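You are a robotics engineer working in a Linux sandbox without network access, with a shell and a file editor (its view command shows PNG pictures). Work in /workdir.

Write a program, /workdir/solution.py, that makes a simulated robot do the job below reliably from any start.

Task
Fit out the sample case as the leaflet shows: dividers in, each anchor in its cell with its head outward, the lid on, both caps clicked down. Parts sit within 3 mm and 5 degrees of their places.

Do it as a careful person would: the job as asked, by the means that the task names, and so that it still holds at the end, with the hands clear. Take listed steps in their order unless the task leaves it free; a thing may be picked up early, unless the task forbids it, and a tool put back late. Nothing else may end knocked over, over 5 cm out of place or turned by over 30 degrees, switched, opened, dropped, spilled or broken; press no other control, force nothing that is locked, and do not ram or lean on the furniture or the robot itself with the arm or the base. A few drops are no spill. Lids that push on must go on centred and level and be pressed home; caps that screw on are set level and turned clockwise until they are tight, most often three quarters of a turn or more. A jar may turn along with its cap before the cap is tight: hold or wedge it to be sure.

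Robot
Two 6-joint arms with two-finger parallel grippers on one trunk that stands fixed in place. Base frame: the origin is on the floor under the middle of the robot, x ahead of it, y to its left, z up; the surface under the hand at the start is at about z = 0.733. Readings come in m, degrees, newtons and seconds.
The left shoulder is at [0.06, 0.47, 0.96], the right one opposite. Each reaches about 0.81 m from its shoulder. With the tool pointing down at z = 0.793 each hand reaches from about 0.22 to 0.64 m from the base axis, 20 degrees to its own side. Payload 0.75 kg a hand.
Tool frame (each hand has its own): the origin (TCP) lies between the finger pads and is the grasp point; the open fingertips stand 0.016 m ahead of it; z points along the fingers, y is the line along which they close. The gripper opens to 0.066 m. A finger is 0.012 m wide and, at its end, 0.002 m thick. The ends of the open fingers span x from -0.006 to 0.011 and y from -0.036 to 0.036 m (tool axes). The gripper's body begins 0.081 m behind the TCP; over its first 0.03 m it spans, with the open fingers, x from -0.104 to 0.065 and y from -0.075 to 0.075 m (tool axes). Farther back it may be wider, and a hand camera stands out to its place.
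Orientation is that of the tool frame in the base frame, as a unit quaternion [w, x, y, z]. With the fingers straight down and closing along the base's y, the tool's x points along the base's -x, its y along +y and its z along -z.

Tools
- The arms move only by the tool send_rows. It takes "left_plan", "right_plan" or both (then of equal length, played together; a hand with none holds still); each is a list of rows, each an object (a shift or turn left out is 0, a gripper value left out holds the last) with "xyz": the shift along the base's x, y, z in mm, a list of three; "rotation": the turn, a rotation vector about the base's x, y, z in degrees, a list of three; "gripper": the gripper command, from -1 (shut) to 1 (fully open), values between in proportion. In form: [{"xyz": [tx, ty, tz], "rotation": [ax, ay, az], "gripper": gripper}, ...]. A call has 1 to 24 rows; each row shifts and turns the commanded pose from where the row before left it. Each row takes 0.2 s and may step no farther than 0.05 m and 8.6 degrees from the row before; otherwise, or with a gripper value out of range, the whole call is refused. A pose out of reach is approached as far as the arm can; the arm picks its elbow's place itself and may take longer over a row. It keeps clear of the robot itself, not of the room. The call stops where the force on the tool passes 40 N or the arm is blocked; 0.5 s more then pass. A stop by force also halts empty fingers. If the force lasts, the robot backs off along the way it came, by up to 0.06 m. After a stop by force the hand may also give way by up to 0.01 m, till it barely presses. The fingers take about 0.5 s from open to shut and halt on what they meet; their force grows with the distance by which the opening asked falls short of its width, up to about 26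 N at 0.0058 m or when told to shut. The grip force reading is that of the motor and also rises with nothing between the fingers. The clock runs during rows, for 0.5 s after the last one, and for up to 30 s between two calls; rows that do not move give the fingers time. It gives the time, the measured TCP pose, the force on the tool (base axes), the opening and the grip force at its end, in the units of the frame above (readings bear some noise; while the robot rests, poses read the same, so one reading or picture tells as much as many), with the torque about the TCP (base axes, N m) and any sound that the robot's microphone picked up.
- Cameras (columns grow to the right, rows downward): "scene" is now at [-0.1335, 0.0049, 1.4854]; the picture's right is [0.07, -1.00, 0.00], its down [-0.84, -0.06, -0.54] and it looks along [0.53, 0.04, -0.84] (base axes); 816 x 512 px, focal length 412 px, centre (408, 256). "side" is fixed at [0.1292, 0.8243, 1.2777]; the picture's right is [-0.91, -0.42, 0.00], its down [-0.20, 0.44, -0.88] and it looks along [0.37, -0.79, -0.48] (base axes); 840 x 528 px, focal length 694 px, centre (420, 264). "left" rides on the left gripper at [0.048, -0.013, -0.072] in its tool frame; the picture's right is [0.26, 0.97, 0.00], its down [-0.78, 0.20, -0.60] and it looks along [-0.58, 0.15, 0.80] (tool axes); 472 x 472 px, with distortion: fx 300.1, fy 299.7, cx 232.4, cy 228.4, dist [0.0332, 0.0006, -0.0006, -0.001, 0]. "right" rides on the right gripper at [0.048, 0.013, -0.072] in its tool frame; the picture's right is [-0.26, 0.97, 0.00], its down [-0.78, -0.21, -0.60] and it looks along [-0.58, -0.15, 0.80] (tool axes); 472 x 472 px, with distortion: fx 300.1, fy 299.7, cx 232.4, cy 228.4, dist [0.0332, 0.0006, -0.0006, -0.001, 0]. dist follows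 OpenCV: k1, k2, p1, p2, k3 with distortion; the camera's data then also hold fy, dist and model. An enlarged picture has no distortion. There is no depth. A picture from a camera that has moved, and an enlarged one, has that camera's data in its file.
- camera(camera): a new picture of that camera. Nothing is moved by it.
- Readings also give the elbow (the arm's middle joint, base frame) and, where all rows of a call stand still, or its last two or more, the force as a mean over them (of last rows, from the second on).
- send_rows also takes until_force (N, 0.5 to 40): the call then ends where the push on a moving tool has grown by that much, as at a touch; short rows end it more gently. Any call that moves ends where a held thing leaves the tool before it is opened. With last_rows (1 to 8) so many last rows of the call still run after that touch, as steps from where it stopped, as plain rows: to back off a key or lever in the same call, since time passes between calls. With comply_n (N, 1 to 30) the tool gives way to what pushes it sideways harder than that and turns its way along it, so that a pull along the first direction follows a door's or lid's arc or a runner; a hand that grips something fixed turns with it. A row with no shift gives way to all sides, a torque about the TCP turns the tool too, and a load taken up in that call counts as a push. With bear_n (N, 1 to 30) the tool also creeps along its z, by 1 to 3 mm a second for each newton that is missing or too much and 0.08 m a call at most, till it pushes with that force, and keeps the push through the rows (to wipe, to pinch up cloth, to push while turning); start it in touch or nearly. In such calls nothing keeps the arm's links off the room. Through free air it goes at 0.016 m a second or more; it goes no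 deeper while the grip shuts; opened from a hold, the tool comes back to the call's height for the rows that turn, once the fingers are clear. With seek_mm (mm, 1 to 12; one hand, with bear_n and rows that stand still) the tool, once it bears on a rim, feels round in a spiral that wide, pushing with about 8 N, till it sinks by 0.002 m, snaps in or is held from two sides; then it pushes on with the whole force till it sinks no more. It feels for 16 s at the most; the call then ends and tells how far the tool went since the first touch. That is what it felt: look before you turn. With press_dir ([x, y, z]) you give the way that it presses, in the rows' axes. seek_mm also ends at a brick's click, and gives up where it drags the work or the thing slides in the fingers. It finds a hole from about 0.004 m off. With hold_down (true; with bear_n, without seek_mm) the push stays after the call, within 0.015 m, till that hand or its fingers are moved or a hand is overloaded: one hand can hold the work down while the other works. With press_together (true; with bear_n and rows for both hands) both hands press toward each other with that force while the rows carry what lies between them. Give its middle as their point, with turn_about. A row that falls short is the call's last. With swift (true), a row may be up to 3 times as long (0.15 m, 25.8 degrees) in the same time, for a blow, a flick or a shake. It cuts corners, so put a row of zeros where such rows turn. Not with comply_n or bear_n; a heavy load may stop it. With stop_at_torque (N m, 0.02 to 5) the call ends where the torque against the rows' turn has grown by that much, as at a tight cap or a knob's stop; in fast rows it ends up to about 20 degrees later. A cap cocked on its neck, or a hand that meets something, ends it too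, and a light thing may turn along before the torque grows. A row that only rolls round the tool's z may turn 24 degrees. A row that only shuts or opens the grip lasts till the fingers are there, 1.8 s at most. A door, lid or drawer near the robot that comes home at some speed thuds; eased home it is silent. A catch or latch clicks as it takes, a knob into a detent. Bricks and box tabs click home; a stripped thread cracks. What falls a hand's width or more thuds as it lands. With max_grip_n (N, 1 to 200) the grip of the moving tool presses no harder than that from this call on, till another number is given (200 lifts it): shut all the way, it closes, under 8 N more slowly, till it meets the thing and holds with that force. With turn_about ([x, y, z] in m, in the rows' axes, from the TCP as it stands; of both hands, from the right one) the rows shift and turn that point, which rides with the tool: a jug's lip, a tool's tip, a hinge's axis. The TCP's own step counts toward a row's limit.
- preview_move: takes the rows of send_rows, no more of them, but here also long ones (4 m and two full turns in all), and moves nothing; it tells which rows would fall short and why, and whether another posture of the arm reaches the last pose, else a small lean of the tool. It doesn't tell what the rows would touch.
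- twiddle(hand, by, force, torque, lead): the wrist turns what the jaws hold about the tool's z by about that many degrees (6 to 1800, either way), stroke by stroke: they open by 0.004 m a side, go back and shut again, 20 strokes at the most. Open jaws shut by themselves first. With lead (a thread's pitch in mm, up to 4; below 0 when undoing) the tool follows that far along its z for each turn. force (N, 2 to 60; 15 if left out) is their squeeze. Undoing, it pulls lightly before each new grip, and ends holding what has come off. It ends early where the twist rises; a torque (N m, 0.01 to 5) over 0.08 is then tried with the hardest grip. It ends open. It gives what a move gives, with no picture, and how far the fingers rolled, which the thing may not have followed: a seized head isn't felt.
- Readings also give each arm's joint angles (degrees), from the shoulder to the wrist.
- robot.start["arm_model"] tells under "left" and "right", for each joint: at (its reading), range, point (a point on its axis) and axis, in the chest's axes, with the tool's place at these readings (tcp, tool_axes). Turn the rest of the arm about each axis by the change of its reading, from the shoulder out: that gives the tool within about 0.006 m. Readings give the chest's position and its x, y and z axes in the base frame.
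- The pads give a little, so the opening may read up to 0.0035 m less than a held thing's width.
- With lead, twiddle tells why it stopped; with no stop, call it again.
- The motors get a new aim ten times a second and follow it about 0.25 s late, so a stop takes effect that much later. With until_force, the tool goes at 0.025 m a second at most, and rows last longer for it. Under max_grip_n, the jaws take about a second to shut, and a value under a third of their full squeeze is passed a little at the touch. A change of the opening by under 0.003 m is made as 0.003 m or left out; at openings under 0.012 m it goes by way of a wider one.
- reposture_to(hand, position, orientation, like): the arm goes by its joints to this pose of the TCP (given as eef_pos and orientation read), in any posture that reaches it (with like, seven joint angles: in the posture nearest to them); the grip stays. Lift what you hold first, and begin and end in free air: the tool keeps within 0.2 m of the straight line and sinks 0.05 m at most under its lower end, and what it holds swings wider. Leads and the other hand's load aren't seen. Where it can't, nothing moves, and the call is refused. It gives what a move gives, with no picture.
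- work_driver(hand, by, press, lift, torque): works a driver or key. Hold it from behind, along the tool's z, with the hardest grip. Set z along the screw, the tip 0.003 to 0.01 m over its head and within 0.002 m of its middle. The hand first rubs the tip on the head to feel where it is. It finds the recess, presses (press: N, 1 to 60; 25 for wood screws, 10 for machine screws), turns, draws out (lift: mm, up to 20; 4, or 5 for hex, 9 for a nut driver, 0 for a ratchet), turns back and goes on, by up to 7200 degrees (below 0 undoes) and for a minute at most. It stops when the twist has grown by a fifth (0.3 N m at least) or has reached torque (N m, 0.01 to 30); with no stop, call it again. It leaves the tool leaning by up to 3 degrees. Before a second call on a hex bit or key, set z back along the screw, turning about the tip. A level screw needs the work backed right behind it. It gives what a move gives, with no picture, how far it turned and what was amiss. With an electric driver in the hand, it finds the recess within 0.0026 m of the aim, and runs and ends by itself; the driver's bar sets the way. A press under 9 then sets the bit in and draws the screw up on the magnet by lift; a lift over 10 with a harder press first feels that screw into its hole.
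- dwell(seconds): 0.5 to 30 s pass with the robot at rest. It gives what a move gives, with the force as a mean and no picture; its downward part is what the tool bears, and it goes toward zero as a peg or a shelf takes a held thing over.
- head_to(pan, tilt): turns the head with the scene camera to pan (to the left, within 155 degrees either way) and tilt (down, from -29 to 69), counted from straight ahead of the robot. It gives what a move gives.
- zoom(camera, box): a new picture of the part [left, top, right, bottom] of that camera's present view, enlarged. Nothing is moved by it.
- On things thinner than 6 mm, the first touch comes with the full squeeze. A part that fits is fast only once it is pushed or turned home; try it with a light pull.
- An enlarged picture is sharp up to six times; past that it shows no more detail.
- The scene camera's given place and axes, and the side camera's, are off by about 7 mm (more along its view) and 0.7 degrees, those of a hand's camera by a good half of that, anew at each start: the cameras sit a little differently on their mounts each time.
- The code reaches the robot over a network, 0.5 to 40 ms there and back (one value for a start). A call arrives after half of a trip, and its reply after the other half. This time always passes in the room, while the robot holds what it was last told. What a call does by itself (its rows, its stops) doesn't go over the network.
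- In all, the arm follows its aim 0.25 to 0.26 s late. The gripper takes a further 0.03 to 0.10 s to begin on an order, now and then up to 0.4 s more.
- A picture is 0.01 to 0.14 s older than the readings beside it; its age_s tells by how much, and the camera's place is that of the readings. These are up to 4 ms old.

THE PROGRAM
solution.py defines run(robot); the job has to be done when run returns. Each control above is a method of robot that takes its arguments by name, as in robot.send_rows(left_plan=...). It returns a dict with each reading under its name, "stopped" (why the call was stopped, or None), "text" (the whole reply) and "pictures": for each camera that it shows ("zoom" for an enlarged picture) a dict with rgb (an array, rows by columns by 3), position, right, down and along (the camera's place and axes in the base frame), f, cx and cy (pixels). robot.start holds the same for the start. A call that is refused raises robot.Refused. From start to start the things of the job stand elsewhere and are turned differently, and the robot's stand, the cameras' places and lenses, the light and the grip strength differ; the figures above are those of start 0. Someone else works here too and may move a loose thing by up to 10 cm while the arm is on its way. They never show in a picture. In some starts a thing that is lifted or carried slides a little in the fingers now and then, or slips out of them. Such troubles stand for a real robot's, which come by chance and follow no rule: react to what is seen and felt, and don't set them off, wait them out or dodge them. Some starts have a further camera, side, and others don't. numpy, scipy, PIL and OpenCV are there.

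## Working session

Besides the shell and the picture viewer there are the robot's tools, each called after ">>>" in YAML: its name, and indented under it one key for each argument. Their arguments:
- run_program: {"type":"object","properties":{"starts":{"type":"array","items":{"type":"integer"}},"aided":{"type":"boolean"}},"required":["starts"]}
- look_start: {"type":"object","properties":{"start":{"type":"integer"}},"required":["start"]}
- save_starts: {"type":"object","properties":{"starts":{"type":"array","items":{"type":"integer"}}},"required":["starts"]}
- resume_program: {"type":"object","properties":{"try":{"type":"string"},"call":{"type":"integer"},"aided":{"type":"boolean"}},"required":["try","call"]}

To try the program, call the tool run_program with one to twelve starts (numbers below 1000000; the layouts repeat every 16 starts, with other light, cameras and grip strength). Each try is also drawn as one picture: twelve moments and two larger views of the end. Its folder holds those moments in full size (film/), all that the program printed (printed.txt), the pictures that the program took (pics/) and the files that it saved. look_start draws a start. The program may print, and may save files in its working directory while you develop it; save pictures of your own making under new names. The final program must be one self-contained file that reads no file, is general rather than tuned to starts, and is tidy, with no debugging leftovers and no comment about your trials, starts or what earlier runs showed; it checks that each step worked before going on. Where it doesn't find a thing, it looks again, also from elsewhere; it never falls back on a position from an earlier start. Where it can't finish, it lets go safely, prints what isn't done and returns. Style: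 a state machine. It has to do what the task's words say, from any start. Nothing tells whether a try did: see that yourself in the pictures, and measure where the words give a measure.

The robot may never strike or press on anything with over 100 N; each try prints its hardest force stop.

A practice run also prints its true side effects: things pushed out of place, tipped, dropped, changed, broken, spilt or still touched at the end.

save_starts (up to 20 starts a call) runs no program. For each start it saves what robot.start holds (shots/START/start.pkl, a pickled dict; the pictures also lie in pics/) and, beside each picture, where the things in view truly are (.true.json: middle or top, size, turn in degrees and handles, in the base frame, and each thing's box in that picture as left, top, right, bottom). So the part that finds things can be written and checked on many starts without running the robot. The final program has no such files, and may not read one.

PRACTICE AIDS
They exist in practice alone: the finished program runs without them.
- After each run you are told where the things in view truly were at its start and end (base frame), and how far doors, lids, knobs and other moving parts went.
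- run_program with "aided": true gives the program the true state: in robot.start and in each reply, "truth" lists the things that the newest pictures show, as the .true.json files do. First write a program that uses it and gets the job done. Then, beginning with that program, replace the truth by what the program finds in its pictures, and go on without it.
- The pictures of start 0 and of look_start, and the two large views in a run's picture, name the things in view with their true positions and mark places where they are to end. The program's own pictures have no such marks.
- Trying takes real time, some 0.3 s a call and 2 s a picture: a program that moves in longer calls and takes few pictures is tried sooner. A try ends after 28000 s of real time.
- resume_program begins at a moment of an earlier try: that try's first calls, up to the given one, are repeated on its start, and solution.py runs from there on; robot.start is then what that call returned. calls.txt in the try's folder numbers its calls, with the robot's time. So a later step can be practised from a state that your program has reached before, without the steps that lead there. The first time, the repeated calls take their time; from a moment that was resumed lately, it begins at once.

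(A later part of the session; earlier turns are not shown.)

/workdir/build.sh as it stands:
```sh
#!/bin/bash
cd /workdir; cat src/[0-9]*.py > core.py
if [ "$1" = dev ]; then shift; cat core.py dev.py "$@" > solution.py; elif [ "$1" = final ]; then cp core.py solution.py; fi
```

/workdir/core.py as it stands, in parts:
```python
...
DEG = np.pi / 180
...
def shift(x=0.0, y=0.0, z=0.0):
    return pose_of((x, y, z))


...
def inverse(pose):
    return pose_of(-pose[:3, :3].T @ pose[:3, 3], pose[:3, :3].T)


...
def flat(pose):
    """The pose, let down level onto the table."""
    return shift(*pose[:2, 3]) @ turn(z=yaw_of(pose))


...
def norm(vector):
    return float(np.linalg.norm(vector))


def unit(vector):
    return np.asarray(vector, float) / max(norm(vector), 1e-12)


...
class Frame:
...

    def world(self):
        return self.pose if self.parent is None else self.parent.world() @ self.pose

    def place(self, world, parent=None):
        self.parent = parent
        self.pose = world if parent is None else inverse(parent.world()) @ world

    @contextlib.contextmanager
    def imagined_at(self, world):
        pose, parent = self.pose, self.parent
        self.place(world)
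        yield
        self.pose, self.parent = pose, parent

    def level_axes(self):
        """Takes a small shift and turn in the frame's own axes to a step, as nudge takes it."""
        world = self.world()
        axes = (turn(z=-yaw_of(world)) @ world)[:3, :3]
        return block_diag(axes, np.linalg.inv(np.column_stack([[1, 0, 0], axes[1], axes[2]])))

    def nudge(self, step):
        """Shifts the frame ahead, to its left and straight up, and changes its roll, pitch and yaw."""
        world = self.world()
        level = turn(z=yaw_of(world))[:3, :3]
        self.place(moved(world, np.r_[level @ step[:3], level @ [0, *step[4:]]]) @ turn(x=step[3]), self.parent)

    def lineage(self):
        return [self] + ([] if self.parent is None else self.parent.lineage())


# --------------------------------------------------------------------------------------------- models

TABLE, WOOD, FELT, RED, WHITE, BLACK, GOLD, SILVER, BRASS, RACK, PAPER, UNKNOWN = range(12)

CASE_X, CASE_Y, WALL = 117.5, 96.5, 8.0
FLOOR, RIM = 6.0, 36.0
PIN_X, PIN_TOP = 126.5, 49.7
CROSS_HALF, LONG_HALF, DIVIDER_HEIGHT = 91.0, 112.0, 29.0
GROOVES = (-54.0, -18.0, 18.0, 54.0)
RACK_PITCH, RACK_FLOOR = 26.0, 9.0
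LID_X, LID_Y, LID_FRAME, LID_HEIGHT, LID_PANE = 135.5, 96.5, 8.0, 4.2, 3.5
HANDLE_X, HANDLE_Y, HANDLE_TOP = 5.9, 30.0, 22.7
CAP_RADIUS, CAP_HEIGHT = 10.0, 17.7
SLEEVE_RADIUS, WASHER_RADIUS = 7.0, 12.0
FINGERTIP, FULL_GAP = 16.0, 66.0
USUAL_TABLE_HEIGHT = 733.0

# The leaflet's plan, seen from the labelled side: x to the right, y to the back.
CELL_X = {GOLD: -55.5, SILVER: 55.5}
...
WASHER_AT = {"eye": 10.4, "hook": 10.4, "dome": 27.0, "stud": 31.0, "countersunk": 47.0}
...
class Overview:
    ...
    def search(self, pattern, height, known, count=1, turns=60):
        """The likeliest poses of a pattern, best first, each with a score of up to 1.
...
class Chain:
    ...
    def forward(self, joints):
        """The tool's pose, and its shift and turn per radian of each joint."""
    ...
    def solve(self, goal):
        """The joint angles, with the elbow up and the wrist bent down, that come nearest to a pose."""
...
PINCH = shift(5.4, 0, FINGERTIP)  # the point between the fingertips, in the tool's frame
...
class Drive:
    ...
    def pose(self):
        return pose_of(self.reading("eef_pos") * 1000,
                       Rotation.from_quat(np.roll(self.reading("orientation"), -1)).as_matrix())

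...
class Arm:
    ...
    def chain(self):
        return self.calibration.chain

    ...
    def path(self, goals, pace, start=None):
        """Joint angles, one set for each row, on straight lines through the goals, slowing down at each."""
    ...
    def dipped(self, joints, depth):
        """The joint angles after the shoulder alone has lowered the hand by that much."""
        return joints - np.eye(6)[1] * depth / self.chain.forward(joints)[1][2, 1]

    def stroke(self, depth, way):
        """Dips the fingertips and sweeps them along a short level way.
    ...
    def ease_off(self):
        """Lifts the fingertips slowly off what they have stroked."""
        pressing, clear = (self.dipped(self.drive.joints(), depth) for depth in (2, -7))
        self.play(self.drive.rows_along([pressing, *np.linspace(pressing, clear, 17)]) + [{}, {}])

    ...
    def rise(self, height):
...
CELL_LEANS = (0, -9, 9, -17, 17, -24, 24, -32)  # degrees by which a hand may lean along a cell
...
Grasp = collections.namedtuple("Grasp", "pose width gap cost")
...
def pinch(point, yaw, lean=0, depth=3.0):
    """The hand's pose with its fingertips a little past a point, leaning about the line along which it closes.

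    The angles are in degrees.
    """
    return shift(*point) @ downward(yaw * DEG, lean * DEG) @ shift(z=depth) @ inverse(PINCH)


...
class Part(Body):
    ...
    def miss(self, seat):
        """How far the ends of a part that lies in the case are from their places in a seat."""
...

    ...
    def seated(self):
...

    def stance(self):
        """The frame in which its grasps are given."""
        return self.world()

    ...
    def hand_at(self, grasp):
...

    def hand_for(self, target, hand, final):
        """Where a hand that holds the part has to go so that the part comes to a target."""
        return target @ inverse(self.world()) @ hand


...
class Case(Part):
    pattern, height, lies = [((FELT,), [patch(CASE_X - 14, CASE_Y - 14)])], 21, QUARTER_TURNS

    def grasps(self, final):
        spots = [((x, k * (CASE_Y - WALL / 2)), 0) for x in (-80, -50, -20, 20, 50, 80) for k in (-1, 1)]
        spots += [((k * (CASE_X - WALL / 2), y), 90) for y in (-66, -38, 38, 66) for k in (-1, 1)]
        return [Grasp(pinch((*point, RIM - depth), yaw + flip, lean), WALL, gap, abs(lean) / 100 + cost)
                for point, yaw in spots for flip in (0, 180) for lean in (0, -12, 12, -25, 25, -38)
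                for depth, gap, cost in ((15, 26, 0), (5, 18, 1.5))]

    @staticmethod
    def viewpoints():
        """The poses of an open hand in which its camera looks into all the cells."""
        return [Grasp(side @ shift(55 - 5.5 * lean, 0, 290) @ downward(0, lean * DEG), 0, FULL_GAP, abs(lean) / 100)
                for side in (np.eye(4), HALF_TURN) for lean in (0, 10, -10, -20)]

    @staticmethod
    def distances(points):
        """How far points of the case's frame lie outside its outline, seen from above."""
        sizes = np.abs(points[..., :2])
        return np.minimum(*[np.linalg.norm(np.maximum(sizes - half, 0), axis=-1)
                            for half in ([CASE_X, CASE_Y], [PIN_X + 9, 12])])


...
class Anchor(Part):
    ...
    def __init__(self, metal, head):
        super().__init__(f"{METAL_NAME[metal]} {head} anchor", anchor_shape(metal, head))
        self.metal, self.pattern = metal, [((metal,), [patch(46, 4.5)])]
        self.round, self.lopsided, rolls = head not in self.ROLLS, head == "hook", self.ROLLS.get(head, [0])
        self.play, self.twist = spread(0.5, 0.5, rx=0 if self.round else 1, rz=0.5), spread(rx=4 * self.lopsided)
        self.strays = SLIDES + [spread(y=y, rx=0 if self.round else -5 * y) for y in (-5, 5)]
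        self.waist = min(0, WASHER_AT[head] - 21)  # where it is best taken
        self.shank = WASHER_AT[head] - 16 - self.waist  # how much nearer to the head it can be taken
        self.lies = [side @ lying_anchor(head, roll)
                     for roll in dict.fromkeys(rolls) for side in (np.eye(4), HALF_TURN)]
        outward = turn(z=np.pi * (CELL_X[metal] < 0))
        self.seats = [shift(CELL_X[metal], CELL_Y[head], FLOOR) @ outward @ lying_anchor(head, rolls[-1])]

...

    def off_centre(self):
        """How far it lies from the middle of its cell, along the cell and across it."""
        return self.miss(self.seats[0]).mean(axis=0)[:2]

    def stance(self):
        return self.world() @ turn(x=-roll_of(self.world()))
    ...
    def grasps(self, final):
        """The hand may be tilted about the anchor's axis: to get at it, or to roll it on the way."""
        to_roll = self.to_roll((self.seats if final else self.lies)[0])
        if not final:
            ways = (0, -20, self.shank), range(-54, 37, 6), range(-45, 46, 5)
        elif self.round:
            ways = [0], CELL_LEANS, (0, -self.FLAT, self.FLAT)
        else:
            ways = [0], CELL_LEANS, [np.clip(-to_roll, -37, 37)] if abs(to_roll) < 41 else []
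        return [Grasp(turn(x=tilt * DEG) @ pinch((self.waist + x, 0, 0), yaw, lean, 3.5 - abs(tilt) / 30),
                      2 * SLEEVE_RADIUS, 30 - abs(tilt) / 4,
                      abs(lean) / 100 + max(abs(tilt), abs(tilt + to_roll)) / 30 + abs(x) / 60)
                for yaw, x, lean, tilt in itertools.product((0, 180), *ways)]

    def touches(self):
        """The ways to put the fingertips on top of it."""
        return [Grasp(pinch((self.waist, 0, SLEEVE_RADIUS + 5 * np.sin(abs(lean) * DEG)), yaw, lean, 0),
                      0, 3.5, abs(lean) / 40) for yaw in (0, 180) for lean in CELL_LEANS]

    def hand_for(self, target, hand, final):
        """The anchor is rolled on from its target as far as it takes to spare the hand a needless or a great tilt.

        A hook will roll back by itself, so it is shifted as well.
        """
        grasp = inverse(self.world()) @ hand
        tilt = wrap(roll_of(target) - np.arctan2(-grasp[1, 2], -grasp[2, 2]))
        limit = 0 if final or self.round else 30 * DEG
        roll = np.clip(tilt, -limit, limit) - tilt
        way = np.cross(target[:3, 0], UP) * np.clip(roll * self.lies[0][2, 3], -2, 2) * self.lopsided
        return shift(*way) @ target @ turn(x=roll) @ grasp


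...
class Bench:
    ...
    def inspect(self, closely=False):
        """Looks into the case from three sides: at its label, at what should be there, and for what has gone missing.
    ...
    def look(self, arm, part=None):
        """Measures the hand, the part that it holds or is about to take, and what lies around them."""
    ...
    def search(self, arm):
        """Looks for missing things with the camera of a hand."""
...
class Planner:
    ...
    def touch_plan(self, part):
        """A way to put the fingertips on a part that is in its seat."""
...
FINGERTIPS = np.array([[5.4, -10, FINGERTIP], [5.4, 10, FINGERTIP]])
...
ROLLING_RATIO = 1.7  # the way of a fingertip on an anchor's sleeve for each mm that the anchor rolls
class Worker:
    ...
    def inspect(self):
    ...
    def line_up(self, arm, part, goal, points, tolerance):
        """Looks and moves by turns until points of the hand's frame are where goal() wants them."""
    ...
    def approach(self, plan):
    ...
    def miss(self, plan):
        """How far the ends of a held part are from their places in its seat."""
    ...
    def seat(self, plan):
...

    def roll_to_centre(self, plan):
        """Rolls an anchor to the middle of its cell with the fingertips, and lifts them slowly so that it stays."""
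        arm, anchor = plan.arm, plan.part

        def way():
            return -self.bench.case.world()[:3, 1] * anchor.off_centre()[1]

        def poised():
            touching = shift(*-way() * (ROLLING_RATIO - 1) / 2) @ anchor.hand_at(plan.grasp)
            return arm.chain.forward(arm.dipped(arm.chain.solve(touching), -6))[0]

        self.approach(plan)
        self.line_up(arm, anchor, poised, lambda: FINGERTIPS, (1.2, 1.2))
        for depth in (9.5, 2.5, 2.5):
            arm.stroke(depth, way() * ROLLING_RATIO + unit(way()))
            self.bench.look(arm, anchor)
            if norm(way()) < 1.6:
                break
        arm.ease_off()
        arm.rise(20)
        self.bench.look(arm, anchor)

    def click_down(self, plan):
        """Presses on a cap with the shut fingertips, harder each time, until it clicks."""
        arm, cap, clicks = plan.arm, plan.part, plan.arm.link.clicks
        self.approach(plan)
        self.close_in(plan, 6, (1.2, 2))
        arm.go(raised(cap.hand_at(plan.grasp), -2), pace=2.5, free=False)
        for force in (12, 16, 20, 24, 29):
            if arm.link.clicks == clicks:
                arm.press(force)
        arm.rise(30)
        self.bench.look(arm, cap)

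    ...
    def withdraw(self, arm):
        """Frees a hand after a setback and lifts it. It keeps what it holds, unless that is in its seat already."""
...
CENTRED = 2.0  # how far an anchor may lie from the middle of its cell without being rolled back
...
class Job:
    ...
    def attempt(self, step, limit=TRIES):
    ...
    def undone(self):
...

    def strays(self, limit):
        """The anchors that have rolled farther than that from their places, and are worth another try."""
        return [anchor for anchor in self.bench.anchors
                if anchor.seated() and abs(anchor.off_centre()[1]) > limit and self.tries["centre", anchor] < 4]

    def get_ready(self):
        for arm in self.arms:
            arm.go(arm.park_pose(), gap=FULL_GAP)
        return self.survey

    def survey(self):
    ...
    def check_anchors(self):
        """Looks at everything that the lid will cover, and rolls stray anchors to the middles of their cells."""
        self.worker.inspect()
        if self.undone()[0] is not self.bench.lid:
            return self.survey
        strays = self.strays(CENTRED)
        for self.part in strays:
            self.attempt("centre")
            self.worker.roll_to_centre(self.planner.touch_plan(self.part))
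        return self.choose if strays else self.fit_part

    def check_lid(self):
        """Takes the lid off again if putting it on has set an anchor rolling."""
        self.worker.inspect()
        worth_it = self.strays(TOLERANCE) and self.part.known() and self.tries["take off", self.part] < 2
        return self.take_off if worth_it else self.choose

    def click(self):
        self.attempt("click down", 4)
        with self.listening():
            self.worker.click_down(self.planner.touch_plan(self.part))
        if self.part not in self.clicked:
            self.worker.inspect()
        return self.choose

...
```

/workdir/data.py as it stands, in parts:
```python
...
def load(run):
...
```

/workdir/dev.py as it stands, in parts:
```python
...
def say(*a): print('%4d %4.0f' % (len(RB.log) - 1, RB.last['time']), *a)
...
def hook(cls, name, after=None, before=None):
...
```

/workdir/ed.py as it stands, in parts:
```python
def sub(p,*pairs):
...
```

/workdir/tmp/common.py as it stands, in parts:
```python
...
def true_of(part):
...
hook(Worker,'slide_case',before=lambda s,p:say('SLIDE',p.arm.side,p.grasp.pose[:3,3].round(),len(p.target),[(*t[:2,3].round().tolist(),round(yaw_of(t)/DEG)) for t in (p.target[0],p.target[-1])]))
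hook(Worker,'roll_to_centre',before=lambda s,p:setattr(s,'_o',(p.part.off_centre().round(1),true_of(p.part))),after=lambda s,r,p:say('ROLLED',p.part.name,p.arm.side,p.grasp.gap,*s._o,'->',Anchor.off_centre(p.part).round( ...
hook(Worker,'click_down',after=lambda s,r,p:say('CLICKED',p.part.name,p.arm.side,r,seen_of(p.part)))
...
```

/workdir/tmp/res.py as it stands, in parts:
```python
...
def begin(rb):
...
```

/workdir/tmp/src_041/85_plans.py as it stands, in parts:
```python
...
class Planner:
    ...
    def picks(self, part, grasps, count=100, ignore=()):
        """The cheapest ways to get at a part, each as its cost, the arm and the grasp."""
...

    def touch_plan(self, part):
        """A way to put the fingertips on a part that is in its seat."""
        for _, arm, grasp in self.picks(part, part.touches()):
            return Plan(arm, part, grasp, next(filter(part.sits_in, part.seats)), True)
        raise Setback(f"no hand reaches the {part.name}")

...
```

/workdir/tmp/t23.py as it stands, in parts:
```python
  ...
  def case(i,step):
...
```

```bash
cd /workdir && cat > tmp/t55.py <<'EOF'
import pickle,sys,glob,re,numpy as np
sys.path.insert(0,'/workdir')
from core import *
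R=collections.defaultdict(list)
for d in sorted(sum([glob.glob(f'runs/{r}*') for r in sys.argv[1:]],[])):
    try: log=pickle.load(open(d+'/log.pkl','rb'))
    except Exception: continue
    aside=set()
    for l in open(d+'/printed.txt'):
        m=re.search(r'ASIDE (\w+ \w+ anchor)',l)
        if m: aside.add(m[1])
        m=re.match(r' *(\d+) +\d+ SEAT (\w+) (\w+) anchor (\w+)',l)
        if m: side=m[4]
        m=re.match(r' *(\d+) +\d+ SEATED (\w+) (\w+) anchor \[(.*?)\]',l)
        if not m: continue
        i=int(m[1]); nm=f'{m[2]} {m[3]} anchor'; e=np.array(m[4].split(),float); s=1 if m[2]=='gold' else -1
        j=i-5
        while 'snap' not in log[j][2]: j-=1
        F=log[j][2]['snap'][-1]['frames']
        def world(n): return (world(F[n][1]) if F[n][1] else np.eye(4))@F[n][0]
        G=inverse(world(nm))@world(side+'hand')@PINCH
        x0=-s*((inverse(world('case'))@world(nm))[0,3]-CELL_X[GOLD if s>0 else SILVER])
        lean=np.arcsin(G[0,2])/DEG   # >0: fingers point toward the head
        R[m[3],int(np.sign(round(lean/8)))].append((-s*e[0]-x0,(e[1]+e[4])/2,G[0,3],nm in aside))
for k in sorted(R):
    A=np.array(R[k]); print(k,len(A),'dx %.2f +- %.2f'%(A[:,0].mean(),A[:,0].std()),np.sort(A[:,0])[[0,min(1,len(A)-1),-1]].round(1),'kick %.2f'%(abs(A[:,1])>2).mean(),'pinch %.1f'%A[:,2].mean(),'aside',int(A[:,3].sum()))
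EOF
./py tmp/t55.py 024 025 034 041
```

```text
('countersunk', -1) 9 dx 0.04 +- 0.24 [-0.2 -0.2  0.5] kick 0.11 pinch -0.9 aside 0
('countersunk', 0) 58 dx 0.07 +- 0.30 [-0.6 -0.6  0.7] kick 0.10 pinch 0.0 aside 0
('countersunk', 1) 16 dx 0.07 +- 0.39 [-0.9 -0.3  0.7] kick 0.06 pinch 1.1 aside 3
('dome', -1) 5 dx -0.48 +- 0.48 [-1.2 -0.6  0.3] kick 0.00 pinch -0.7 aside 0
('dome', 0) 37 dx -0.14 +- 0.60 [-2.1 -2.1  0.7] kick 0.24 pinch 0.1 aside 11
('dome', 1) 40 dx -0.04 +- 0.64 [-2.8 -1.3  0.8] kick 0.42 pinch 0.7 aside 22
('eye', -1) 9 dx 0.34 +- 0.34 [-0.1 -0.   0.8] kick 0.33 pinch -11.3 aside 1
('eye', 0) 42 dx 0.25 +- 0.74 [-0.5 -0.5  3.3] kick 0.33 pinch -10.5 aside 3
('eye', 1) 32 dx -0.09 +- 0.23 [-0.5 -0.5  0.4] kick 0.38 pinch -9.9 aside 0
('hook', -1) 8 dx 0.00 +- 0.27 [-0.6 -0.1  0.3] kick 0.38 pinch -11.0 aside 8
('hook', 0) 40 dx -0.04 +- 0.38 [-1.  -0.9  0.9] kick 0.68 pinch -10.5 aside 35
('hook', 1) 36 dx 0.00 +- 0.34 [-0.8 -0.6  0.7] kick 0.61 pinch -9.9 aside 29
('stud', -1) 6 dx -0.30 +- 0.44 [-1.1 -0.5  0.3] kick 0.83 pinch -1.7 aside 0
('stud', 0) 62 dx -0.18 +- 0.45 [-1.9 -1.3  0.5] kick 0.27 pinch 0.1 aside 22
('stud', 1) 14 dx -0.48 +- 0.75 [-1.9 -1.7  0.9] kick 0.14 pinch 0.7 aside 6
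```

```bash
cd /workdir && cat > tmp/x1.py <<'EOF'

def drag(a,w,gap,steps,x=None,lift=6):
    J.part=a; sink=SLEEVE_RADIUS-np.sqrt(SLEEVE_RADIUS**2-gap**2/4); at=WASHER_AT[a.name.split()[1]]
    dx=0 if x is None else at+x-a.waist
    real=Anchor.touches
    Anchor.touches=lambda s:[g._replace(gap=gap,pose=shift(x=dx,z=-sink)@g.pose) for g in real(s)]
    plan=P.touch_plan(a); arm=plan.arm; Anchor.touches=real
    way=unit(a.world()[:3,0]*[1,1,0])*w
    def poised(): return arm.chain.forward(arm.dipped(arm.chain.solve(a.hand_at(plan.grasp)), -lift))[0]
    def tp(): return ((inverse(a.stance())@arm.hand.pose@PINCH)[:3,3]-[at,0,0]).round(1)
    W.approach(plan); W.line_up(arm,a,poised,lambda:FINGERTIPS,(1.2,1.0))
    out=['X',a.name[:-7],arm.side[0],w,gap,'lean %.0f'%(np.arcsin(plan.grasp.pose[0,2])/DEG),'from',a.off_centre().round(1),'tip',tp()]
    for d,k in steps:
        arm.stroke(d,way*k); B.look(arm,a)
        out+=['|',a.off_centre().round(1),'tip',tp()]
    arm.ease_off(); arm.rise(20); B.look(arm,a)
    say(*out,'=>',a.off_centre().round(1),true_of(a),'case',B.case.pose[:2,3].round(1))
def main(rb):
    begin(rb); B.inspect(closely=True)
    for k,*g in ((2,1,8,[(0,4),(0,2),(0,2)],-9,2),(7,1,8,[(0,4),(0,2),(0,2)],-9,2),
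                 (3,1,8,[(8,4),(1,3),(1,3)],-9),(8,1,8,[(8,4),(1,3),(1,3)],-9),
                 (3,-1,10,[(12,8),(5,8),(5,8)]),(8,-1,10,[(0,4),(0,2),(0,2)],11,4),
                 (0,1,8,[(0,4),(0,2),(0,2)],-9,2),(0,-1,10,[(0,4),(0,2),(0,2)],11,4),
                 (6,1,8,[(0,4),(0,2),(0,2)],-9,2),(6,-1,10,[(12,8),(5,8),(5,8)])):
        try: drag(B.anchors[k],*g)
        except Setback as s: say('X setback',s); [W.withdraw(a) for a in B.arms]
    W.inspect()
EOF
./build.sh dev tmp/common.py tmp/res.py tmp/xs.py tmp/x1.py
```

```text
(no output)
```

>>> resume_program:
  try: "041_start140"
  call: 1015
  aided: true

```text
start 140: the program ran to its end; ended at 1998 s after 365 calls; force stops 0; side effects: none; picture: runs/046_start140/film.png
truly, at the start (base frame, m): wooden sample case middle [0.446, -0.032, 0.75], turned -92.0 degrees; red cross divider middle [0.282, -0.378, 0.748], turned -90.0 degrees; white long divider middle [0.308, -0.378, 0.748], turned -90.0 degrees; white long divider middle [0.334, -0.377, 0.748], turned -90.0 degrees; white long divider middle [0.36, -0.377, 0.748], turned -90.0 degrees; white long divider middle [0.386, -0.377, 0.748], turned -90.0 degrees; gold countersunk anchor middle [0.478, 0.313, 0.734], turned 92.0 degrees; gold stud anchor middle [0.319, 0.189, 0.735], turned 97.0 degrees; gold dome anchor middle [0.534, 0.353, 0.735], turned -102.0 degrees; gold hook anchor middle [0.392, 0.178, 0.736], turned 75.0 degrees; gold eye anchor middle [0.298, 0.319, 0.736], turned 99.0 degrees; silver countersunk anchor middle [0.377, 0.337, 0.734], turned -83.0 degrees; silver stud anchor middle [0.544, 0.231, 0.735], turned 94.0 degrees; silver dome anchor middle [0.251, 0.121, 0.735], turned -89.0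 degrees; silver hook anchor middle [0.498, 0.196, 0.736], turned -86.0 degrees; silver eye anchor middle [0.423, 0.314, 0.736], turned 92.0 degrees
truly, at the end (base frame, m): wooden sample case middle [0.363, 0.037, 0.75], turned -93.0 degrees; red cross divider middle [0.363, 0.037, 0.745], turned -3.0 degrees; white long divider middle [0.308, 0.04, 0.745], turned -93.0 degrees; white long divider middle [0.345, 0.038, 0.745], turned -93.0 degrees; white long divider middle [0.381, 0.036, 0.745], turned -93.0 degrees; white long divider middle [0.416, 0.035, 0.745], turned -93.0 degrees; gold countersunk anchor middle [0.293, 0.096, 0.741], turned 89.0 degrees; gold stud anchor middle [0.333, 0.094, 0.741], turned 167.0 degrees; gold dome anchor middle [0.364, 0.09, 0.741], turned 91.0 degrees; gold hook anchor middle [0.401, 0.091, 0.742], turned -2.0 degrees; gold eye anchor middle [0.437, 0.086, 0.742], turned 90.0 degrees; silver countersunk anchor middle [0.288, -0.015, 0.74], turned -93.0 degrees; silver stud anchor middle [0.323, -0.02, 0.741], turned -93.0 degrees; silver dome anchor middle [0.358, -0.017, 0.741], turned -6.0 degrees; silver hook anchor middle [0.395, -0.023, 0.741], turned 175.0 degrees; silver eye anchor middle [0.431, -0.022, 0.742], turned -90.0 degrees
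```

```bash
cd /workdir && grep -E " X |CRASH|Error|INSPECT" runs/046_start140/printed.txt | sed 's/  */ /g' | cut -c1-330
```

```text
 7 1438 INSPECT x [ 0.1 0.2 2.9 0.2 -0.5 0.1 -0.3 -2.6 -0.3 0.3] y [ 0.3 0.3 -1.1 0.1 0.3 -0.6 -0.4 -1.4 -0.3 0.4] not seated ['lid', 'first cap', 'second cap']
 38 1486 X gold dome l 1 8 lean 9 from [ 2.8 -1. ] tip [-9.6 -1.2 8.7] | [ 2.9 -1. ] tip [-6.5 -0.3 9.2] | [ 2.5 -1. ] tip [-5.4 0.1 9.8] | [ 2.5 -1. ] tip [-4.1 0.5 10. ] => [ 2.5 -0.9] [ 2.5 -1.8 -0.2] case [351.3 41.3]
 78 1548 X silver dome r 1 8 lean 0 from [-2.5 -1.4] tip [-10.3 1.3 8.8] | [-2.5 -1.5] tip [-6.7 0.6 8.7] | [-2.4 -1.5] tip [-6.3 1.1 8.6] | [-2.3 -1.4] tip [-5.6 1.1 8.6] => [-1.4 -1.7] [-1.3 -2.2 -0.2] case [351.4 41.4]
 111 1606 X gold stud l 1 8 lean 0 from [-0.2 -0.1] tip [-11.1 -1.4 11.5] | [-0. -0.2] tip [-6.2 0.4 5.6] | [-0.4 -0.1] tip [-5.8 -0. 5.5] | [-1.3 -0.3] tip [-5.7 -0.1 5.4] => [-1.7 -0.3] [-1.6 -1. -0.1] case [351.4 41.3]
 143 1660 X silver stud r 1 8 lean 0 from [-0.3 -0.3] tip [-11.8 1. 12. ] | [ 0. -0.3] tip [-6.5 -0.2 4.8] | [ 1.9 -0.5] tip [-6.5 0.4 4.6] | [ 3.1 -0.6] tip [-6.2 0.4 4.6] => [ 3.2 -0.6] [ 3.5 -1. -0.1] case [351.4 41.4]
 172 1710 X setback the left arm stopped: stopped in row 6 (left hand): the held thing left the tool; the commanded pose is now the measured one
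 212 1772 X silver stud r -1 10 lean 9 from [ 3.3 -0.6] tip [10.4 0.3 9.6] | [ 3. -0.6] tip [ 4.5 1.7 10.9] | [ 3. -0.6] tip [ 2.9 1.7 11. ] | [ 3.1 -0.6] tip [ 1.3 2.2 10.8] => [ 3.1 -0.6] [ 3.5 -1. -0.1] case [351.5 41.3]
 245 1826 X gold eye l 1 8 lean -9 from [-0.2 0. ] tip [-8.5 0.1 8.8] | [-0.4 -0.5] tip [-5.5 0.3 8.3] | [-0.2 -0.2] tip [-5.6 0.1 8.4] | [-1. -0.5] tip [-5.7 -0.4 8.6] => [-1.3 -0.1] [-2.8 -0.9 -0.1] case [351.4 41.2]
 277 1866 X gold eye l -1 10 lean 0 from [-1.3 -0.1] tip [ 9.8 -0.5 9.4] | [-1.1 -0.2] tip [ 7.2 -1.1 9.5] | [ 0.3 -0.1] tip [ 8.7 -1.1 10.1] | [ 1.7 -0.2] tip [ 9.3 -2. 9.4] => [ 3.4 -0.1] [ 2.2 -0.7 -0.1] case [351.4 41.2]
 323 1935 X silver hook r 1 8 lean -9 from [-0.3 -0.5] tip [-9.6 0.9 7.9] | [-0.3 -0.4] tip [-6.2 0.2 7.2] | [ 0.7 -0.5] tip [-6.1 0. 7.2] | [ 1.8 -0.5] tip [-6.1 -0.3 7.1] => [ 2.7 -0.5] [ 3.2 -0.9 -0.3] case [351.4 41.3]
 357 1979 X setback the right arm stopped: stopped in row 12 (right hand): the held thing left the tool; the commanded pose is now the measured one
 365 1997 INSPECT x [ 3.4 0.1 2.8 -0. -0.4 0.1 2.6 -1.6 3.2 0.3] y [-0. 0.1 -1. 4.2 0.2 -0.6 -0.6 -1.7 -0.6 0.4] not seated ['lid', 'first cap', 'second cap']
```

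```bash
cd /workdir && cat > tmp/e.py <<'EOF'
import sys; sys.path.insert(0,'/workdir')
from ed import sub
sub('88',('    def roll_to_centre(self, plan):','    def click_down('),'''    @contextlib.contextmanager
    def touching(self, plan, offset):
        """Poises the fingertips over an anchor, shifted by offset(), and afterwards lifts them so that it stays."""
        arm, anchor = plan.arm, plan.part

        def poised():
            joints = arm.chain.solve(shift(*offset()) @ anchor.hand_at(plan.grasp))
            return arm.chain.forward(arm.dipped(joints, -6))[0]

        self.approach(plan)
        self.line_up(arm, anchor, poised, lambda: FINGERTIPS, (1.2, 1.2))
        yield
        arm.ease_off()
        arm.rise(20)
        self.bench.look(arm, anchor)

    def roll_to_centre(self, plan):
        """Rolls an anchor to the middle of its cell with the fingertips."""
        def way():
            return -self.bench.case.world()[:3, 1] * plan.part.off_centre()[1]

        with self.touching(plan, lambda: -way() * (ROLLING_RATIO - 1) / 2):
            for depth in (9.5, 2.5, 2.5):
                plan.arm.stroke(depth, way() * ROLLING_RATIO + unit(way()))
                self.bench.look(plan.arm, plan.part)
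                if norm(way()) < 1.6:
                    break

    def push_outward(self, plan):
        """Pushes an anchor along its cell by the washer, bit by bit."""
        outward = unit(plan.part.world()[:3, 0] * [1, 1, 0])
        with self.touching(plan, lambda: -outward * 4):
            for depth in (8, 1, 1, 1, 1, 1, 1):
                plan.arm.stroke(depth, outward * 3.5)
                self.bench.look(plan.arm, plan.part)
                if plan.part.off_centre()[0] > -1:
                    break
            plan.arm.stroke(1, -outward * 3)

''')
sub('70',('    def off_centre(self):','    def stance(self):\n        return self.world() @ turn'),'''    def off_centre(self):
        """How far it lies from the middle of its cell: toward its head, and across the case."""
        return self.miss(self.seats[0]).mean(axis=0)[:2] * [np.sign(CELL_X[self.metal]), 1]

''',('''    def touches(self):
        """The ways to put the fingertips on top of it."""
        return [Grasp(pinch((self.waist''','    def hand_for(self, target, hand, final):\n        """The anchor'),'''    @staticmethod
    def touches(x, gap):
        """The ways to set the fingertips, that far apart, astride its sleeve."""
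        height = np.sqrt(SLEEVE_RADIUS ** 2 - gap ** 2 / 4)
        return [Grasp(pinch((x, 0, height + 5 * np.sin(abs(lean) * DEG)), yaw, lean, 0), 0, gap, abs(lean) / 40)
                for yaw in (0, 180) for lean in CELL_LEANS]

''','''        self.waist = min(0, WASHER_AT[head] - 21)  # where it is best taken
        self.shank = WASHER_AT[head] - 16 - self.waist  # how much nearer to the head it can be taken
''','''        self.washer = WASHER_AT[head]
        self.waist = min(0, self.washer - 21)  # where it is best taken
''','''            ways = (0, -20, self.shank), range(-54, 37, 6), range(-45, 46, 5)
''','''            tilts = range(-40, 41, 10) if self.round else range(-45, 46, 5)
            ways = (0, -20, self.washer - 16 - self.waist), range(-54, 37, 6), tilts
''','''        roll = np.clip(tilt, -limit, limit) - tilt
''','''        roll = np.clip(tilt, -limit, limit) - tilt
        if self.round and not final:
            roll = self.FLAT * DEG * round(roll / DEG / self.FLAT)
''','''        A hook will roll back by itself, so it is shifted as well.
''','''        A round one has to come down on a flat. A hook will roll back by itself, so it is shifted as well.
''')
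sub('85','''    def touch_plan(self, part):
        """A way to put the fingertips on a part that is in its seat."""
        for _, arm, grasp in self.picks(part, part.touches()):''','''    def touch_plan(self, part, touches):
        """The best of the ways to put the fingertips on a part that is in its seat."""
        for _, arm, grasp in self.picks(part, touches):''')
sub('90',('    def strays(self, limit):','    def get_ready('),'''    def strays(self, limit):
        """The anchors that lie farther than that from their places. With each try, less is asked of one."""
        def worth_a_try(anchor):
            (along, across), tries = anchor.off_centre(), self.tries["centre", anchor]
            return (tries < 5 and max(-along, abs(across)) > 1.5
                    and np.hypot(along, across) > max(limit, CENTRED + tries / 4))

        return [anchor for anchor in self.bench.anchors if anchor.seated() and worth_a_try(anchor)]

''',('''        """Looks at everything that the lid will cover''','    def check_lid('),'''        """Looks at everything that the lid will cover."""
        self.worker.inspect()
        if self.undone()[0] is not self.bench.lid:
            return self.survey
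        return self.centre_anchors if self.strays(CENTRED) else self.fit_part

    def centre_anchors(self):
        for anchor in self.strays(CENTRED):
            self.part, (along, across) = anchor, anchor.off_centre()
            self.attempt("centre")
            if -along > abs(across):
                self.worker.push_outward(self.planner.touch_plan(anchor, anchor.touches(anchor.washer - 6, 8)))
            else:
                self.worker.roll_to_centre(self.planner.touch_plan(anchor, anchor.touches(anchor.waist, 3.5)))
        return self.choose

''','self.worker.click_down(self.planner.touch_plan(self.part))','self.worker.click_down(self.planner.touch_plan(self.part, self.part.touches()))')
sub('tmp/common.py',"hook(Worker,'roll_to_centre',","for _n in ('roll_to_centre','push_outward'): hook(Worker,_n,")
EOF
./py tmp/e.py && ./build.sh && cat src/85_plans.py
```

```text
# ---------------------------------------------------------------------------------------------- plans

Plan = collections.namedtuple("Plan", "arm part grasp target final")
Plan.__doc__ = "Which arm takes which part how, and its target: a seat in the case if final, else a pose on the table."

MAX_STRAIN = 1.13
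SWING = 25 * DEG  # how far a part may turn between the fingers on its way


class Planner:
    """Chooses grasps, places and ways that the arms can manage without touching anything else."""

    def __init__(self, bench):
        self.bench, self.arms = bench, bench.arms
        self.palm = palm_shape().wireframe(14)
        self.fingers = {k: finger_shape(k, BLACK).wireframe(4) for k in (-1, 1)}

    def free_arms(self):
        return [arm for arm in self.arms if not arm.held]

    def hand_points(self, gap):
        return np.vstack([self.palm] + [points + [0, k * gap / 2, 0] for k, points in self.fingers.items()])

    def clearance(self, points, ignore=(), limit=20.0):
        """How near the points come to the things on the table and to the robot's platform."""
        return min(body.shape.distance(apply(inverse(body.world()), points), limit)
                   for body in self.bench.scenery() + [self.bench.platform] if body not in ignore)

    def effort(self, arm, pose, gap, ignore):
        """What speaks against holding the hand so: strain and lack of room."""
        strain = arm.chain.strain(pose)
        if strain > MAX_STRAIN:
            return np.inf
        points = apply(pose, self.hand_points(gap))
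        room = min(self.clearance(points, ignore), points[:len(self.palm), 2].min())
        return strain ** 2 + max(0, 1 - room / 8) ** 2 * 3 if room > 0 else np.inf

    def picks(self, part, grasps, count=100, ignore=()):
        """The cheapest ways to get at a part, each as its cost, the arm and the grasp."""
        for arm in self.arms:
            if arm.held is part:
                return [(0, arm, arm.plan.grasp._replace(pose=inverse(part.stance()) @ arm.hand.pose))]
        picks = []
        for grasp, arm in itertools.product(sorted(grasps, key=lambda grasp: grasp.cost), self.free_arms()):
            if len(picks) == count and grasp.cost > picks[-1][0]:
                break
            cost = grasp.cost + self.effort(arm, part.hand_at(grasp), grasp.gap, [part, *ignore])
            if cost < np.inf:
                picks = sorted(picks + [(cost, arm, grasp)], key=first)[:count]
        return picks

    def plans(self, part, targets, final):
        """Yields the ways to take a part to targets, given as (handicap, pose), the easiest first.

        The poses are seats in the case if final, else they are counted from the table.
        """
        picks = self.picks(part, part.grasps(final), 100 if final else 16)
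        options = sorted(((cost + handicap, arm, grasp, target) for cost, arm, grasp in picks
                          for handicap, target in targets), key=first)
        ready = []
        for cost, arm, grasp, target in options:
            while ready and ready[0][0] <= cost:
                yield ready.pop(0)[1]
            take = part.hand_at(grasp)
            put = part.hand_for(raised(self.bench.case.world() @ target, 24) if final else target, take, final)
            cost += self.effort(arm, put, grasp.width if final else grasp.gap, [part])
            cost += 0.03 * norm(difference(put, take)[3:])
            if cost < np.inf:
                ready = sorted(ready + [(cost, Plan(arm, part, grasp, target, final))], key=first)
        yield from (plan for _, plan in ready)

    def seats_for(self, part, case_pose):
        """The free seats for a part. Of two loose caps, each gets the pin on its side."""
        seats = self.bench.free_seats(part)
        if isinstance(part, Cap) and all(cap.found for cap in self.bench.caps):
            side = part.middle()[1] - np.mean([cap.middle()[1] for cap in self.bench.caps])
            return [max(seats, key=lambda seat: side * (case_pose @ seat)[1, 3])]
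        return seats

    def seat_plan(self, part, seats=None):
        seats = seats or self.seats_for(part, self.bench.case.pose)
        targets = [(0, seat @ symmetry) for seat in seats for symmetry in part.symmetries]
        return next(self.plans(part, targets, True), None)

    def touch_plan(self, part, touches):
        """The best of the ways to put the fingertips on a part that is in its seat."""
        for _, arm, grasp in self.picks(part, touches):
            return Plan(arm, part, grasp, next(filter(part.sits_in, part.seats)), True)
        raise Setback(f"no hand reaches the {part.name}")

    def viewpoint(self):
        """An arm that is to look into the case, and the pose of its hand for that."""
        case = self.bench.case
        for _, arm, grasp in self.picks(case, case.viewpoints(), 1):
            return arm, case.hand_at(grasp)
        raise Setback("no hand can look into the case")

    def free_places(self, part, keep_clear):
        """Poses on the table, with handicaps, in which a part is easy to take and off the patches to keep clear."""
        taken = np.float32(~self.bench.table)
        taken[:cells_of([225, 0])[0]] = 1
        for other in self.bench.found():
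            if other is not part:
                paint(taken, other.corners(12 if other.shape.high[2] > 25 else 0), 1)
        for points in keep_clear:
            paint(taken, points, 1)
        room = cv2.distanceTransform(np.uint8(taken == 0), cv2.DIST_L2, 5) * GRID_STEP
        spots = np.array(list(itertools.product(range(260, 720, 10), range(-600, 601, 10))), float)
        stretch = np.min([np.linalg.norm(spots - arm.chain.shoulder[:2], axis=1) for arm in self.arms], axis=0)
        way = np.linalg.norm(spots - part.middle()[:2], axis=1)
        places, (length, width) = [], part.shape.high[:2] - [0, 10]
        footprint = box(np.linspace(-length, length, 7), np.linspace(-width, width, 7), [0])
        for yaw in np.arange(-180, 180, 30) * DEG:
            heading = turn(z=yaw_of(part.world()) + yaw)
            covered = spots[:, None] + apply(heading, footprint)[:, :2]
            free = np.minimum(room[cells_of(covered)].min(axis=1) + 10, room[cells_of(spots)])
            cost = way / 500 + np.maximum(0, 50 - free) / 15 + np.maximum(0, stretch - 490) / 60
            cost[(free < 30) | (way < 25) | (stretch > 700) | (stretch < 240)] = np.inf
            while cost.min() < np.inf:
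                places.append((cost.min(), shift(*spots[cost.argmin()]) @ heading @ part.lies[0]))
                cost[np.linalg.norm(spots - spots[cost.argmin()], axis=1) < 55] = np.inf
        return places

    def aside_plan(self, part, case_poses, keep_clear=()):
        """A way to set a part down so that it can go on to one of its seats once the case is in its last pose.

        Failing that, it is a way to bring the part nearer, or to remove a neighbour that keeps the hands from it.
        """
        case, lid = self.bench.case, self.bench.lid
        if not self.picks(part, part.grasps(False), 1):
            neighbour, hand = self.hindrance(part, len(keep_clear))
            return self.aside_plan(neighbour, case_poses, [*keep_clear, hand])
        swept = [apply(pose, patch(PIN_X + 20, CASE_Y + 20)) for pose in case_poses]
        places = self.free_places(part, [*keep_clear, *swept])
        if isinstance(part, Cap) and lid.seated() and not part.seated():
            places += [(1, lid.world() @ shift(x, y, LID_PANE) @ turn(z=yaw * DEG))
                       for x in (-40, 40) for y in (-50, 50) for yaw in range(0, 360, 30)]
        seats, fallback, dead_ends = self.seats_for(part, case_poses[-1]), None, []
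        for plan in self.plans(part, places, False):
            if all(norm(difference(plan.target, other) / spread(150, 150, 30, 40, 40, 40)) > 1 for other in dead_ends):
                with part.imagined_at(plan.target), case.imagined_at(case_poses[-1]):
                    if self.seat_plan(part, seats):
                        return plan
                fallback = fallback or plan
                dead_ends += [plan.target @ symmetry for symmetry in part.symmetries]
        if not fallback:
            raise Setback(f"there is no place for the {part.name}")
        return fallback

    def hindrance(self, part, depth):
        """The small part that lies most in the way of taking a part, and the points of the hand that would take it."""
        others = [other for other in self.bench.scenery()
                  if isinstance(other, (Anchor, Cap)) and other.parent is None and other is not part]
        picks = self.picks(part, part.grasps(False), 1, others)
        if not picks or depth > 2:
            raise Setback(f"no hand reaches the {part.name}")
        _, _, grasp = picks[0]
        hand = apply(part.world() @ grasp.pose, self.hand_points(grasp.gap))
        return min(others, key=lambda other: other.shape.distance(apply(inverse(other.world()), hand), 20)), hand

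    def route(self, arm, goal):
        """Waypoints toward a goal: up, and across at the lowest height that is clear even if the load swings."""
        points, start = self.hand_points(arm.gap), arm.hand.pose
        for swing in (0, -SWING, SWING) if arm.held else ():
            points = np.vstack([points, apply(arm.grip.pose @ turn(y=swing) @ arm.held.pose, arm.held.bounds)])
        routes = []
        for height in (65, 90, 120, 160, 210):
            up, over = (arm.within_reach(raised(pose, max(0, height - apply(pose, points)[:, 2].min())))
                        for pose in (start, goal))
            across = [*arm.level_stops(up, over), over] if arm.held else [over]
            poses = [arm.chain.forward(joints)[0] for joints in arm.path(across, 40, up)]
            routes.append((self.clearance(np.vstack([apply(pose, points) for pose in poses])), [up, *across]))
            if routes[-1][0] > 14:
                break
        return max(routes, key=first)[1]

    # Moving the case

    def case_stretch(self, pose):
        """How far the arms must stretch, leaning the hands a little, to fill the case at a pose."""
        def stretch(part_middles, points, give):
            arm = min(self.arms, key=lambda arm: norm(arm.chain.shoulder - np.mean(part_middles, axis=0)))
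            offsets = np.abs(apply(inverse(pose), arm.chain.shoulder) - points)[:, :2]
            return np.linalg.norm(np.maximum(offsets - give, 0), axis=1).max()

        bench = self.bench
        return max(stretch([anchor.middle() for anchor in bench.anchors[:1]], patch(55.5, 72), (55, 0)),
                   stretch([bench.rack.middle()], patch(0, 54), (55, 0)),
                   stretch([bench.rack.middle()], patch(0, 0), (0, 35)))

    def case_way(self):
        """The poses through which to slide the case into reach, and the small parts that lie in that way."""
        bench, start = self.bench, self.bench.case.world()
        others = [part for part in bench.found() if bench.case not in part.lineage()]
        outlines = [apply(part.world(), part.bounds[part.bounds[:, 2] == part.shape.low[2]]) for part in others]
        points, firsts = np.vstack(outlines), np.cumsum([0] + [len(outline) for outline in outlines[:-1]])
        small = np.array([isinstance(part, (Anchor, Cap)) for part in others])

        def gaps(pose):
            return np.minimum.reduceat(Case.distances(apply(inverse(pose), points)), firsts)

        def cost_of(goal, margin=0):
            cells, feet = apply(goal, patch(55.5, 72)), apply(goal, patch(CASE_X - 30 - margin, CASE_Y - 35 - margin))
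            if cells[:, 0].min() < 274 - margin or not bench.table[cells_of(feet)].all():
                return np.inf
            return max(self.case_stretch(goal), 545) + norm(difference(goal, start) / spread(40, 40, 40, 10, 10, 10))

        goals = [shift(x, y) @ turn(z=yaw_of(start) + yaw * DEG)
                 for x in range(345, 430, 8) for y in range(-80, 101, 10) for yaw in range(-90, 91, 10)]
        inertia = 8 if len(bench.group(bench.case)) == 1 else 20
        best, margins = (cost_of(start, 12) - inertia, [start], []), np.minimum(gaps(start) - 2, 12)
        for cost, goal in sorted(((cost_of(goal), goal) for goal in goals), key=first):
            if cost >= best[0]:
                break
            for lag, swerve in ((1, 0), (2, 0), (0.6, 0), (1, -40), (1, 40)):
                way = [shift(y=swerve * np.sin(t * np.pi))
                       @ moved(start, difference(goal, start) * np.repeat([t, t ** lag], 3)) for t in np.arange(11) / 10]
                blocking = (np.min([gaps(pose) for pose in way], axis=0) < margins) | (gaps(goal) < 20)
                total = cost + 4 * blocking.sum() + abs(lag - 1) + abs(swerve) / 10
                if total < best[0] and not np.any(blocking & ~small):
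                    best = total, way, list(itertools.compress(others, blocking))
        return best[1:]

    def case_plan(self, way):
        """The hold on a wall of the case with which an arm gets farthest along a way, and that part of the way."""
        case, options = self.bench.case, []
        for arm, grasp in itertools.product(self.free_arms(), case.grasps(False)):
            count = next((i for i, pose in enumerate(way) if arm.chain.stretch(pose @ grasp.pose) > 595), len(way))
            if count > 2:
                pull = unit((inverse(way[0]) @ way[count - 1] @ grasp.pose - grasp.pose)[:3, 3])
                lever = np.cross(grasp.pose[:3, 3], pull)
                options.append((grasp.cost + abs(lever[2]) / 80 + (len(way) - count) / 2, arm, grasp, count))
        best_cost, best = np.inf, None
        for cost, arm, grasp, count in sorted(options, key=first):
            for i in (0, count - 1, count // 2):
                if cost < best_cost:
                    with case.imagined_at(way[i]):
                        cost += self.effort(arm, way[i] @ grasp.pose, grasp.gap, [case]) / 2
            if cost < best_cost:
                best_cost, best = cost, Plan(arm, case, grasp, way[:count], False)
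        if not best:
            raise Setback("no hand reaches the case")
        return best
```

```bash
cd /workdir && (./py tmp/t19.py "range(16)" > tmp/t19.out 2>&1 &) ; grep -B9 -A3 Setback runs/041_start137/printed.txt | cut -c1-170; echo; grep -B6 -A3 Setback runs/041_start140/printed.txt | cut -c1-170; echo;  grep -B9 -A3 "held back" runs/041_start147/printed.txt | cut -c1-170
```

```text
 607  801   go [655. 360.  22.] miss [-0.2 -0.2  1.4  0.   0.1 -0.1]
 608  802   go [655. 360.  22.] miss [ 1.1 -0.8  1.8 -0.1 -0.3 -0.1]
 609  803   go [655. 360.  22.] miss [-1.3  0.9 -0.9  0.2  0.2  0.2]
 610  805   go [655. 360.  22.] miss [ 0.7 -0.6  1.  -0.1  0.  -0. ]
 612  805 look l gold dome anchor 0.91 0.90 0.00 0.91 0.92 0.00 dh [-0.1 -0.1 -0.2 -0.1  0.   0.1]
 613  807   gap 0 -> 13.2 32.6
 614  808   go [656. 359.  49.] miss [-1.3 -0.2 -4.8  0.   0.4  0.1]
 615  810   go [655. 359. 111.] miss [-2.6 -0.3 -4.2 -0.   0.4  0. ]
 617  820   go [342.  67. 118.] miss [1.5 1.6 2.2 0.5 0.5 0. ]
Setback: the gold dome anchor is not where it was.
 621  829   go [290. 520. 300.] miss [ 1.7 -1.  -1.1 -0.5  0.6  0.1]
 630  829 INSPECT x [ 0.6 -0.3] y [1.7 0.2] not seated ['gold dome anchor', 'gold stud anchor', 'gold countersunk anchor', 'silver eye anchor']
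 630  829    TRUE x [ 0.8 -0.2] y [ 0.9 -0.1]

 146  248 look l silver dome anchor 0.96 0.93 0.00 0.94 0.92 0.00 dh [ 0.3 -0.1  0.4 -0.1 -0.1  0.1] grip [-0.1 -0.   0.4  0.  -0.1  0.1]
 147  251   go [315. 473.  39.] miss [-2.4 -0.7 -1.2  0.1  0.6 -0.1]
 149  251 look l silver dome anchor 0.90 0.94 0.00 0.90 0.96 0.00 dh [-0.3  0.2 -0.   0.  -0.  -0. ] grip [-0.1  0.   0.3  0.1 -0.   0.1]
 150  254   go [315. 473.  22.] miss [-1.4 -0.1  1.1 -0.3  0.3 -0.1]
 151  255   gap 25.0 -> 25.3 0.1
 152  257   go [314. 473.  53.] miss [ 0.4 -0.9  1.8 -0.2 -0.2 -0. ]
Setback: the silver dome anchor is not where it was.
 155  260   go [314. 472.  90.] miss [-0.  -0.3  2.8 -0.1 -0.4  0.1]
 157  266   go [290. 520. 300.] miss [-1.  -0.9  2.7 -0.2 -0.3  0.1]
 166  266 SURVEY missing [] case [435. -27.] -92 True -92.0

 175  263   go [438.   9.  34.] miss [-0.9  3.2 -2.4  0.4  0.4  0.2]
 176  265   go [438.   9.  34.] miss [ 1.1  0.2  0.2 -0.2 -0.1  0. ]
 177  266   go [438.   9.  34.] miss [ 0.8 -0.7  1.  -0.3 -0.1 -0. ]
 178  267   go [438.   9.  34.] miss [ 1.3 -0.7  1.8 -0.2 -0.3  0.1]
 181  267 look l case 0.98 0.98 0.82 0.98 0.98 0.97 dh [0.2 0.6 0.5 0.1 0.2 0. ]
 182  270   go [438.   9.  34.] miss [-2.2 -0.3 -0.3  0.3  0.1 -0.3]
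 183  271   go [438.   9.  34.] miss [-1.7 -1.9  2.9 -0.   0.1 -0.3]
 184  273   go [438.   9.  34.] miss [-2.8  0.4 -7.2  0.2  0.1 -0.3]
 185  274   go [438.   9.  34.] miss [ 3.  -5.6  7.9 -0.9 -0.8  0.1]
Setback: the left hand is held back.
 186  276   go [441.   3.  77.] miss [ 0.1  0.   2.1 -0.   0.  -0.3]
 187  282   go [290. 520. 300.] miss [-2.7 -0.9  1.7 -0.1 -0.3 -0.3]
 196  282 SURVEY missing [] case [529. -37.] -91 True -91.0
```

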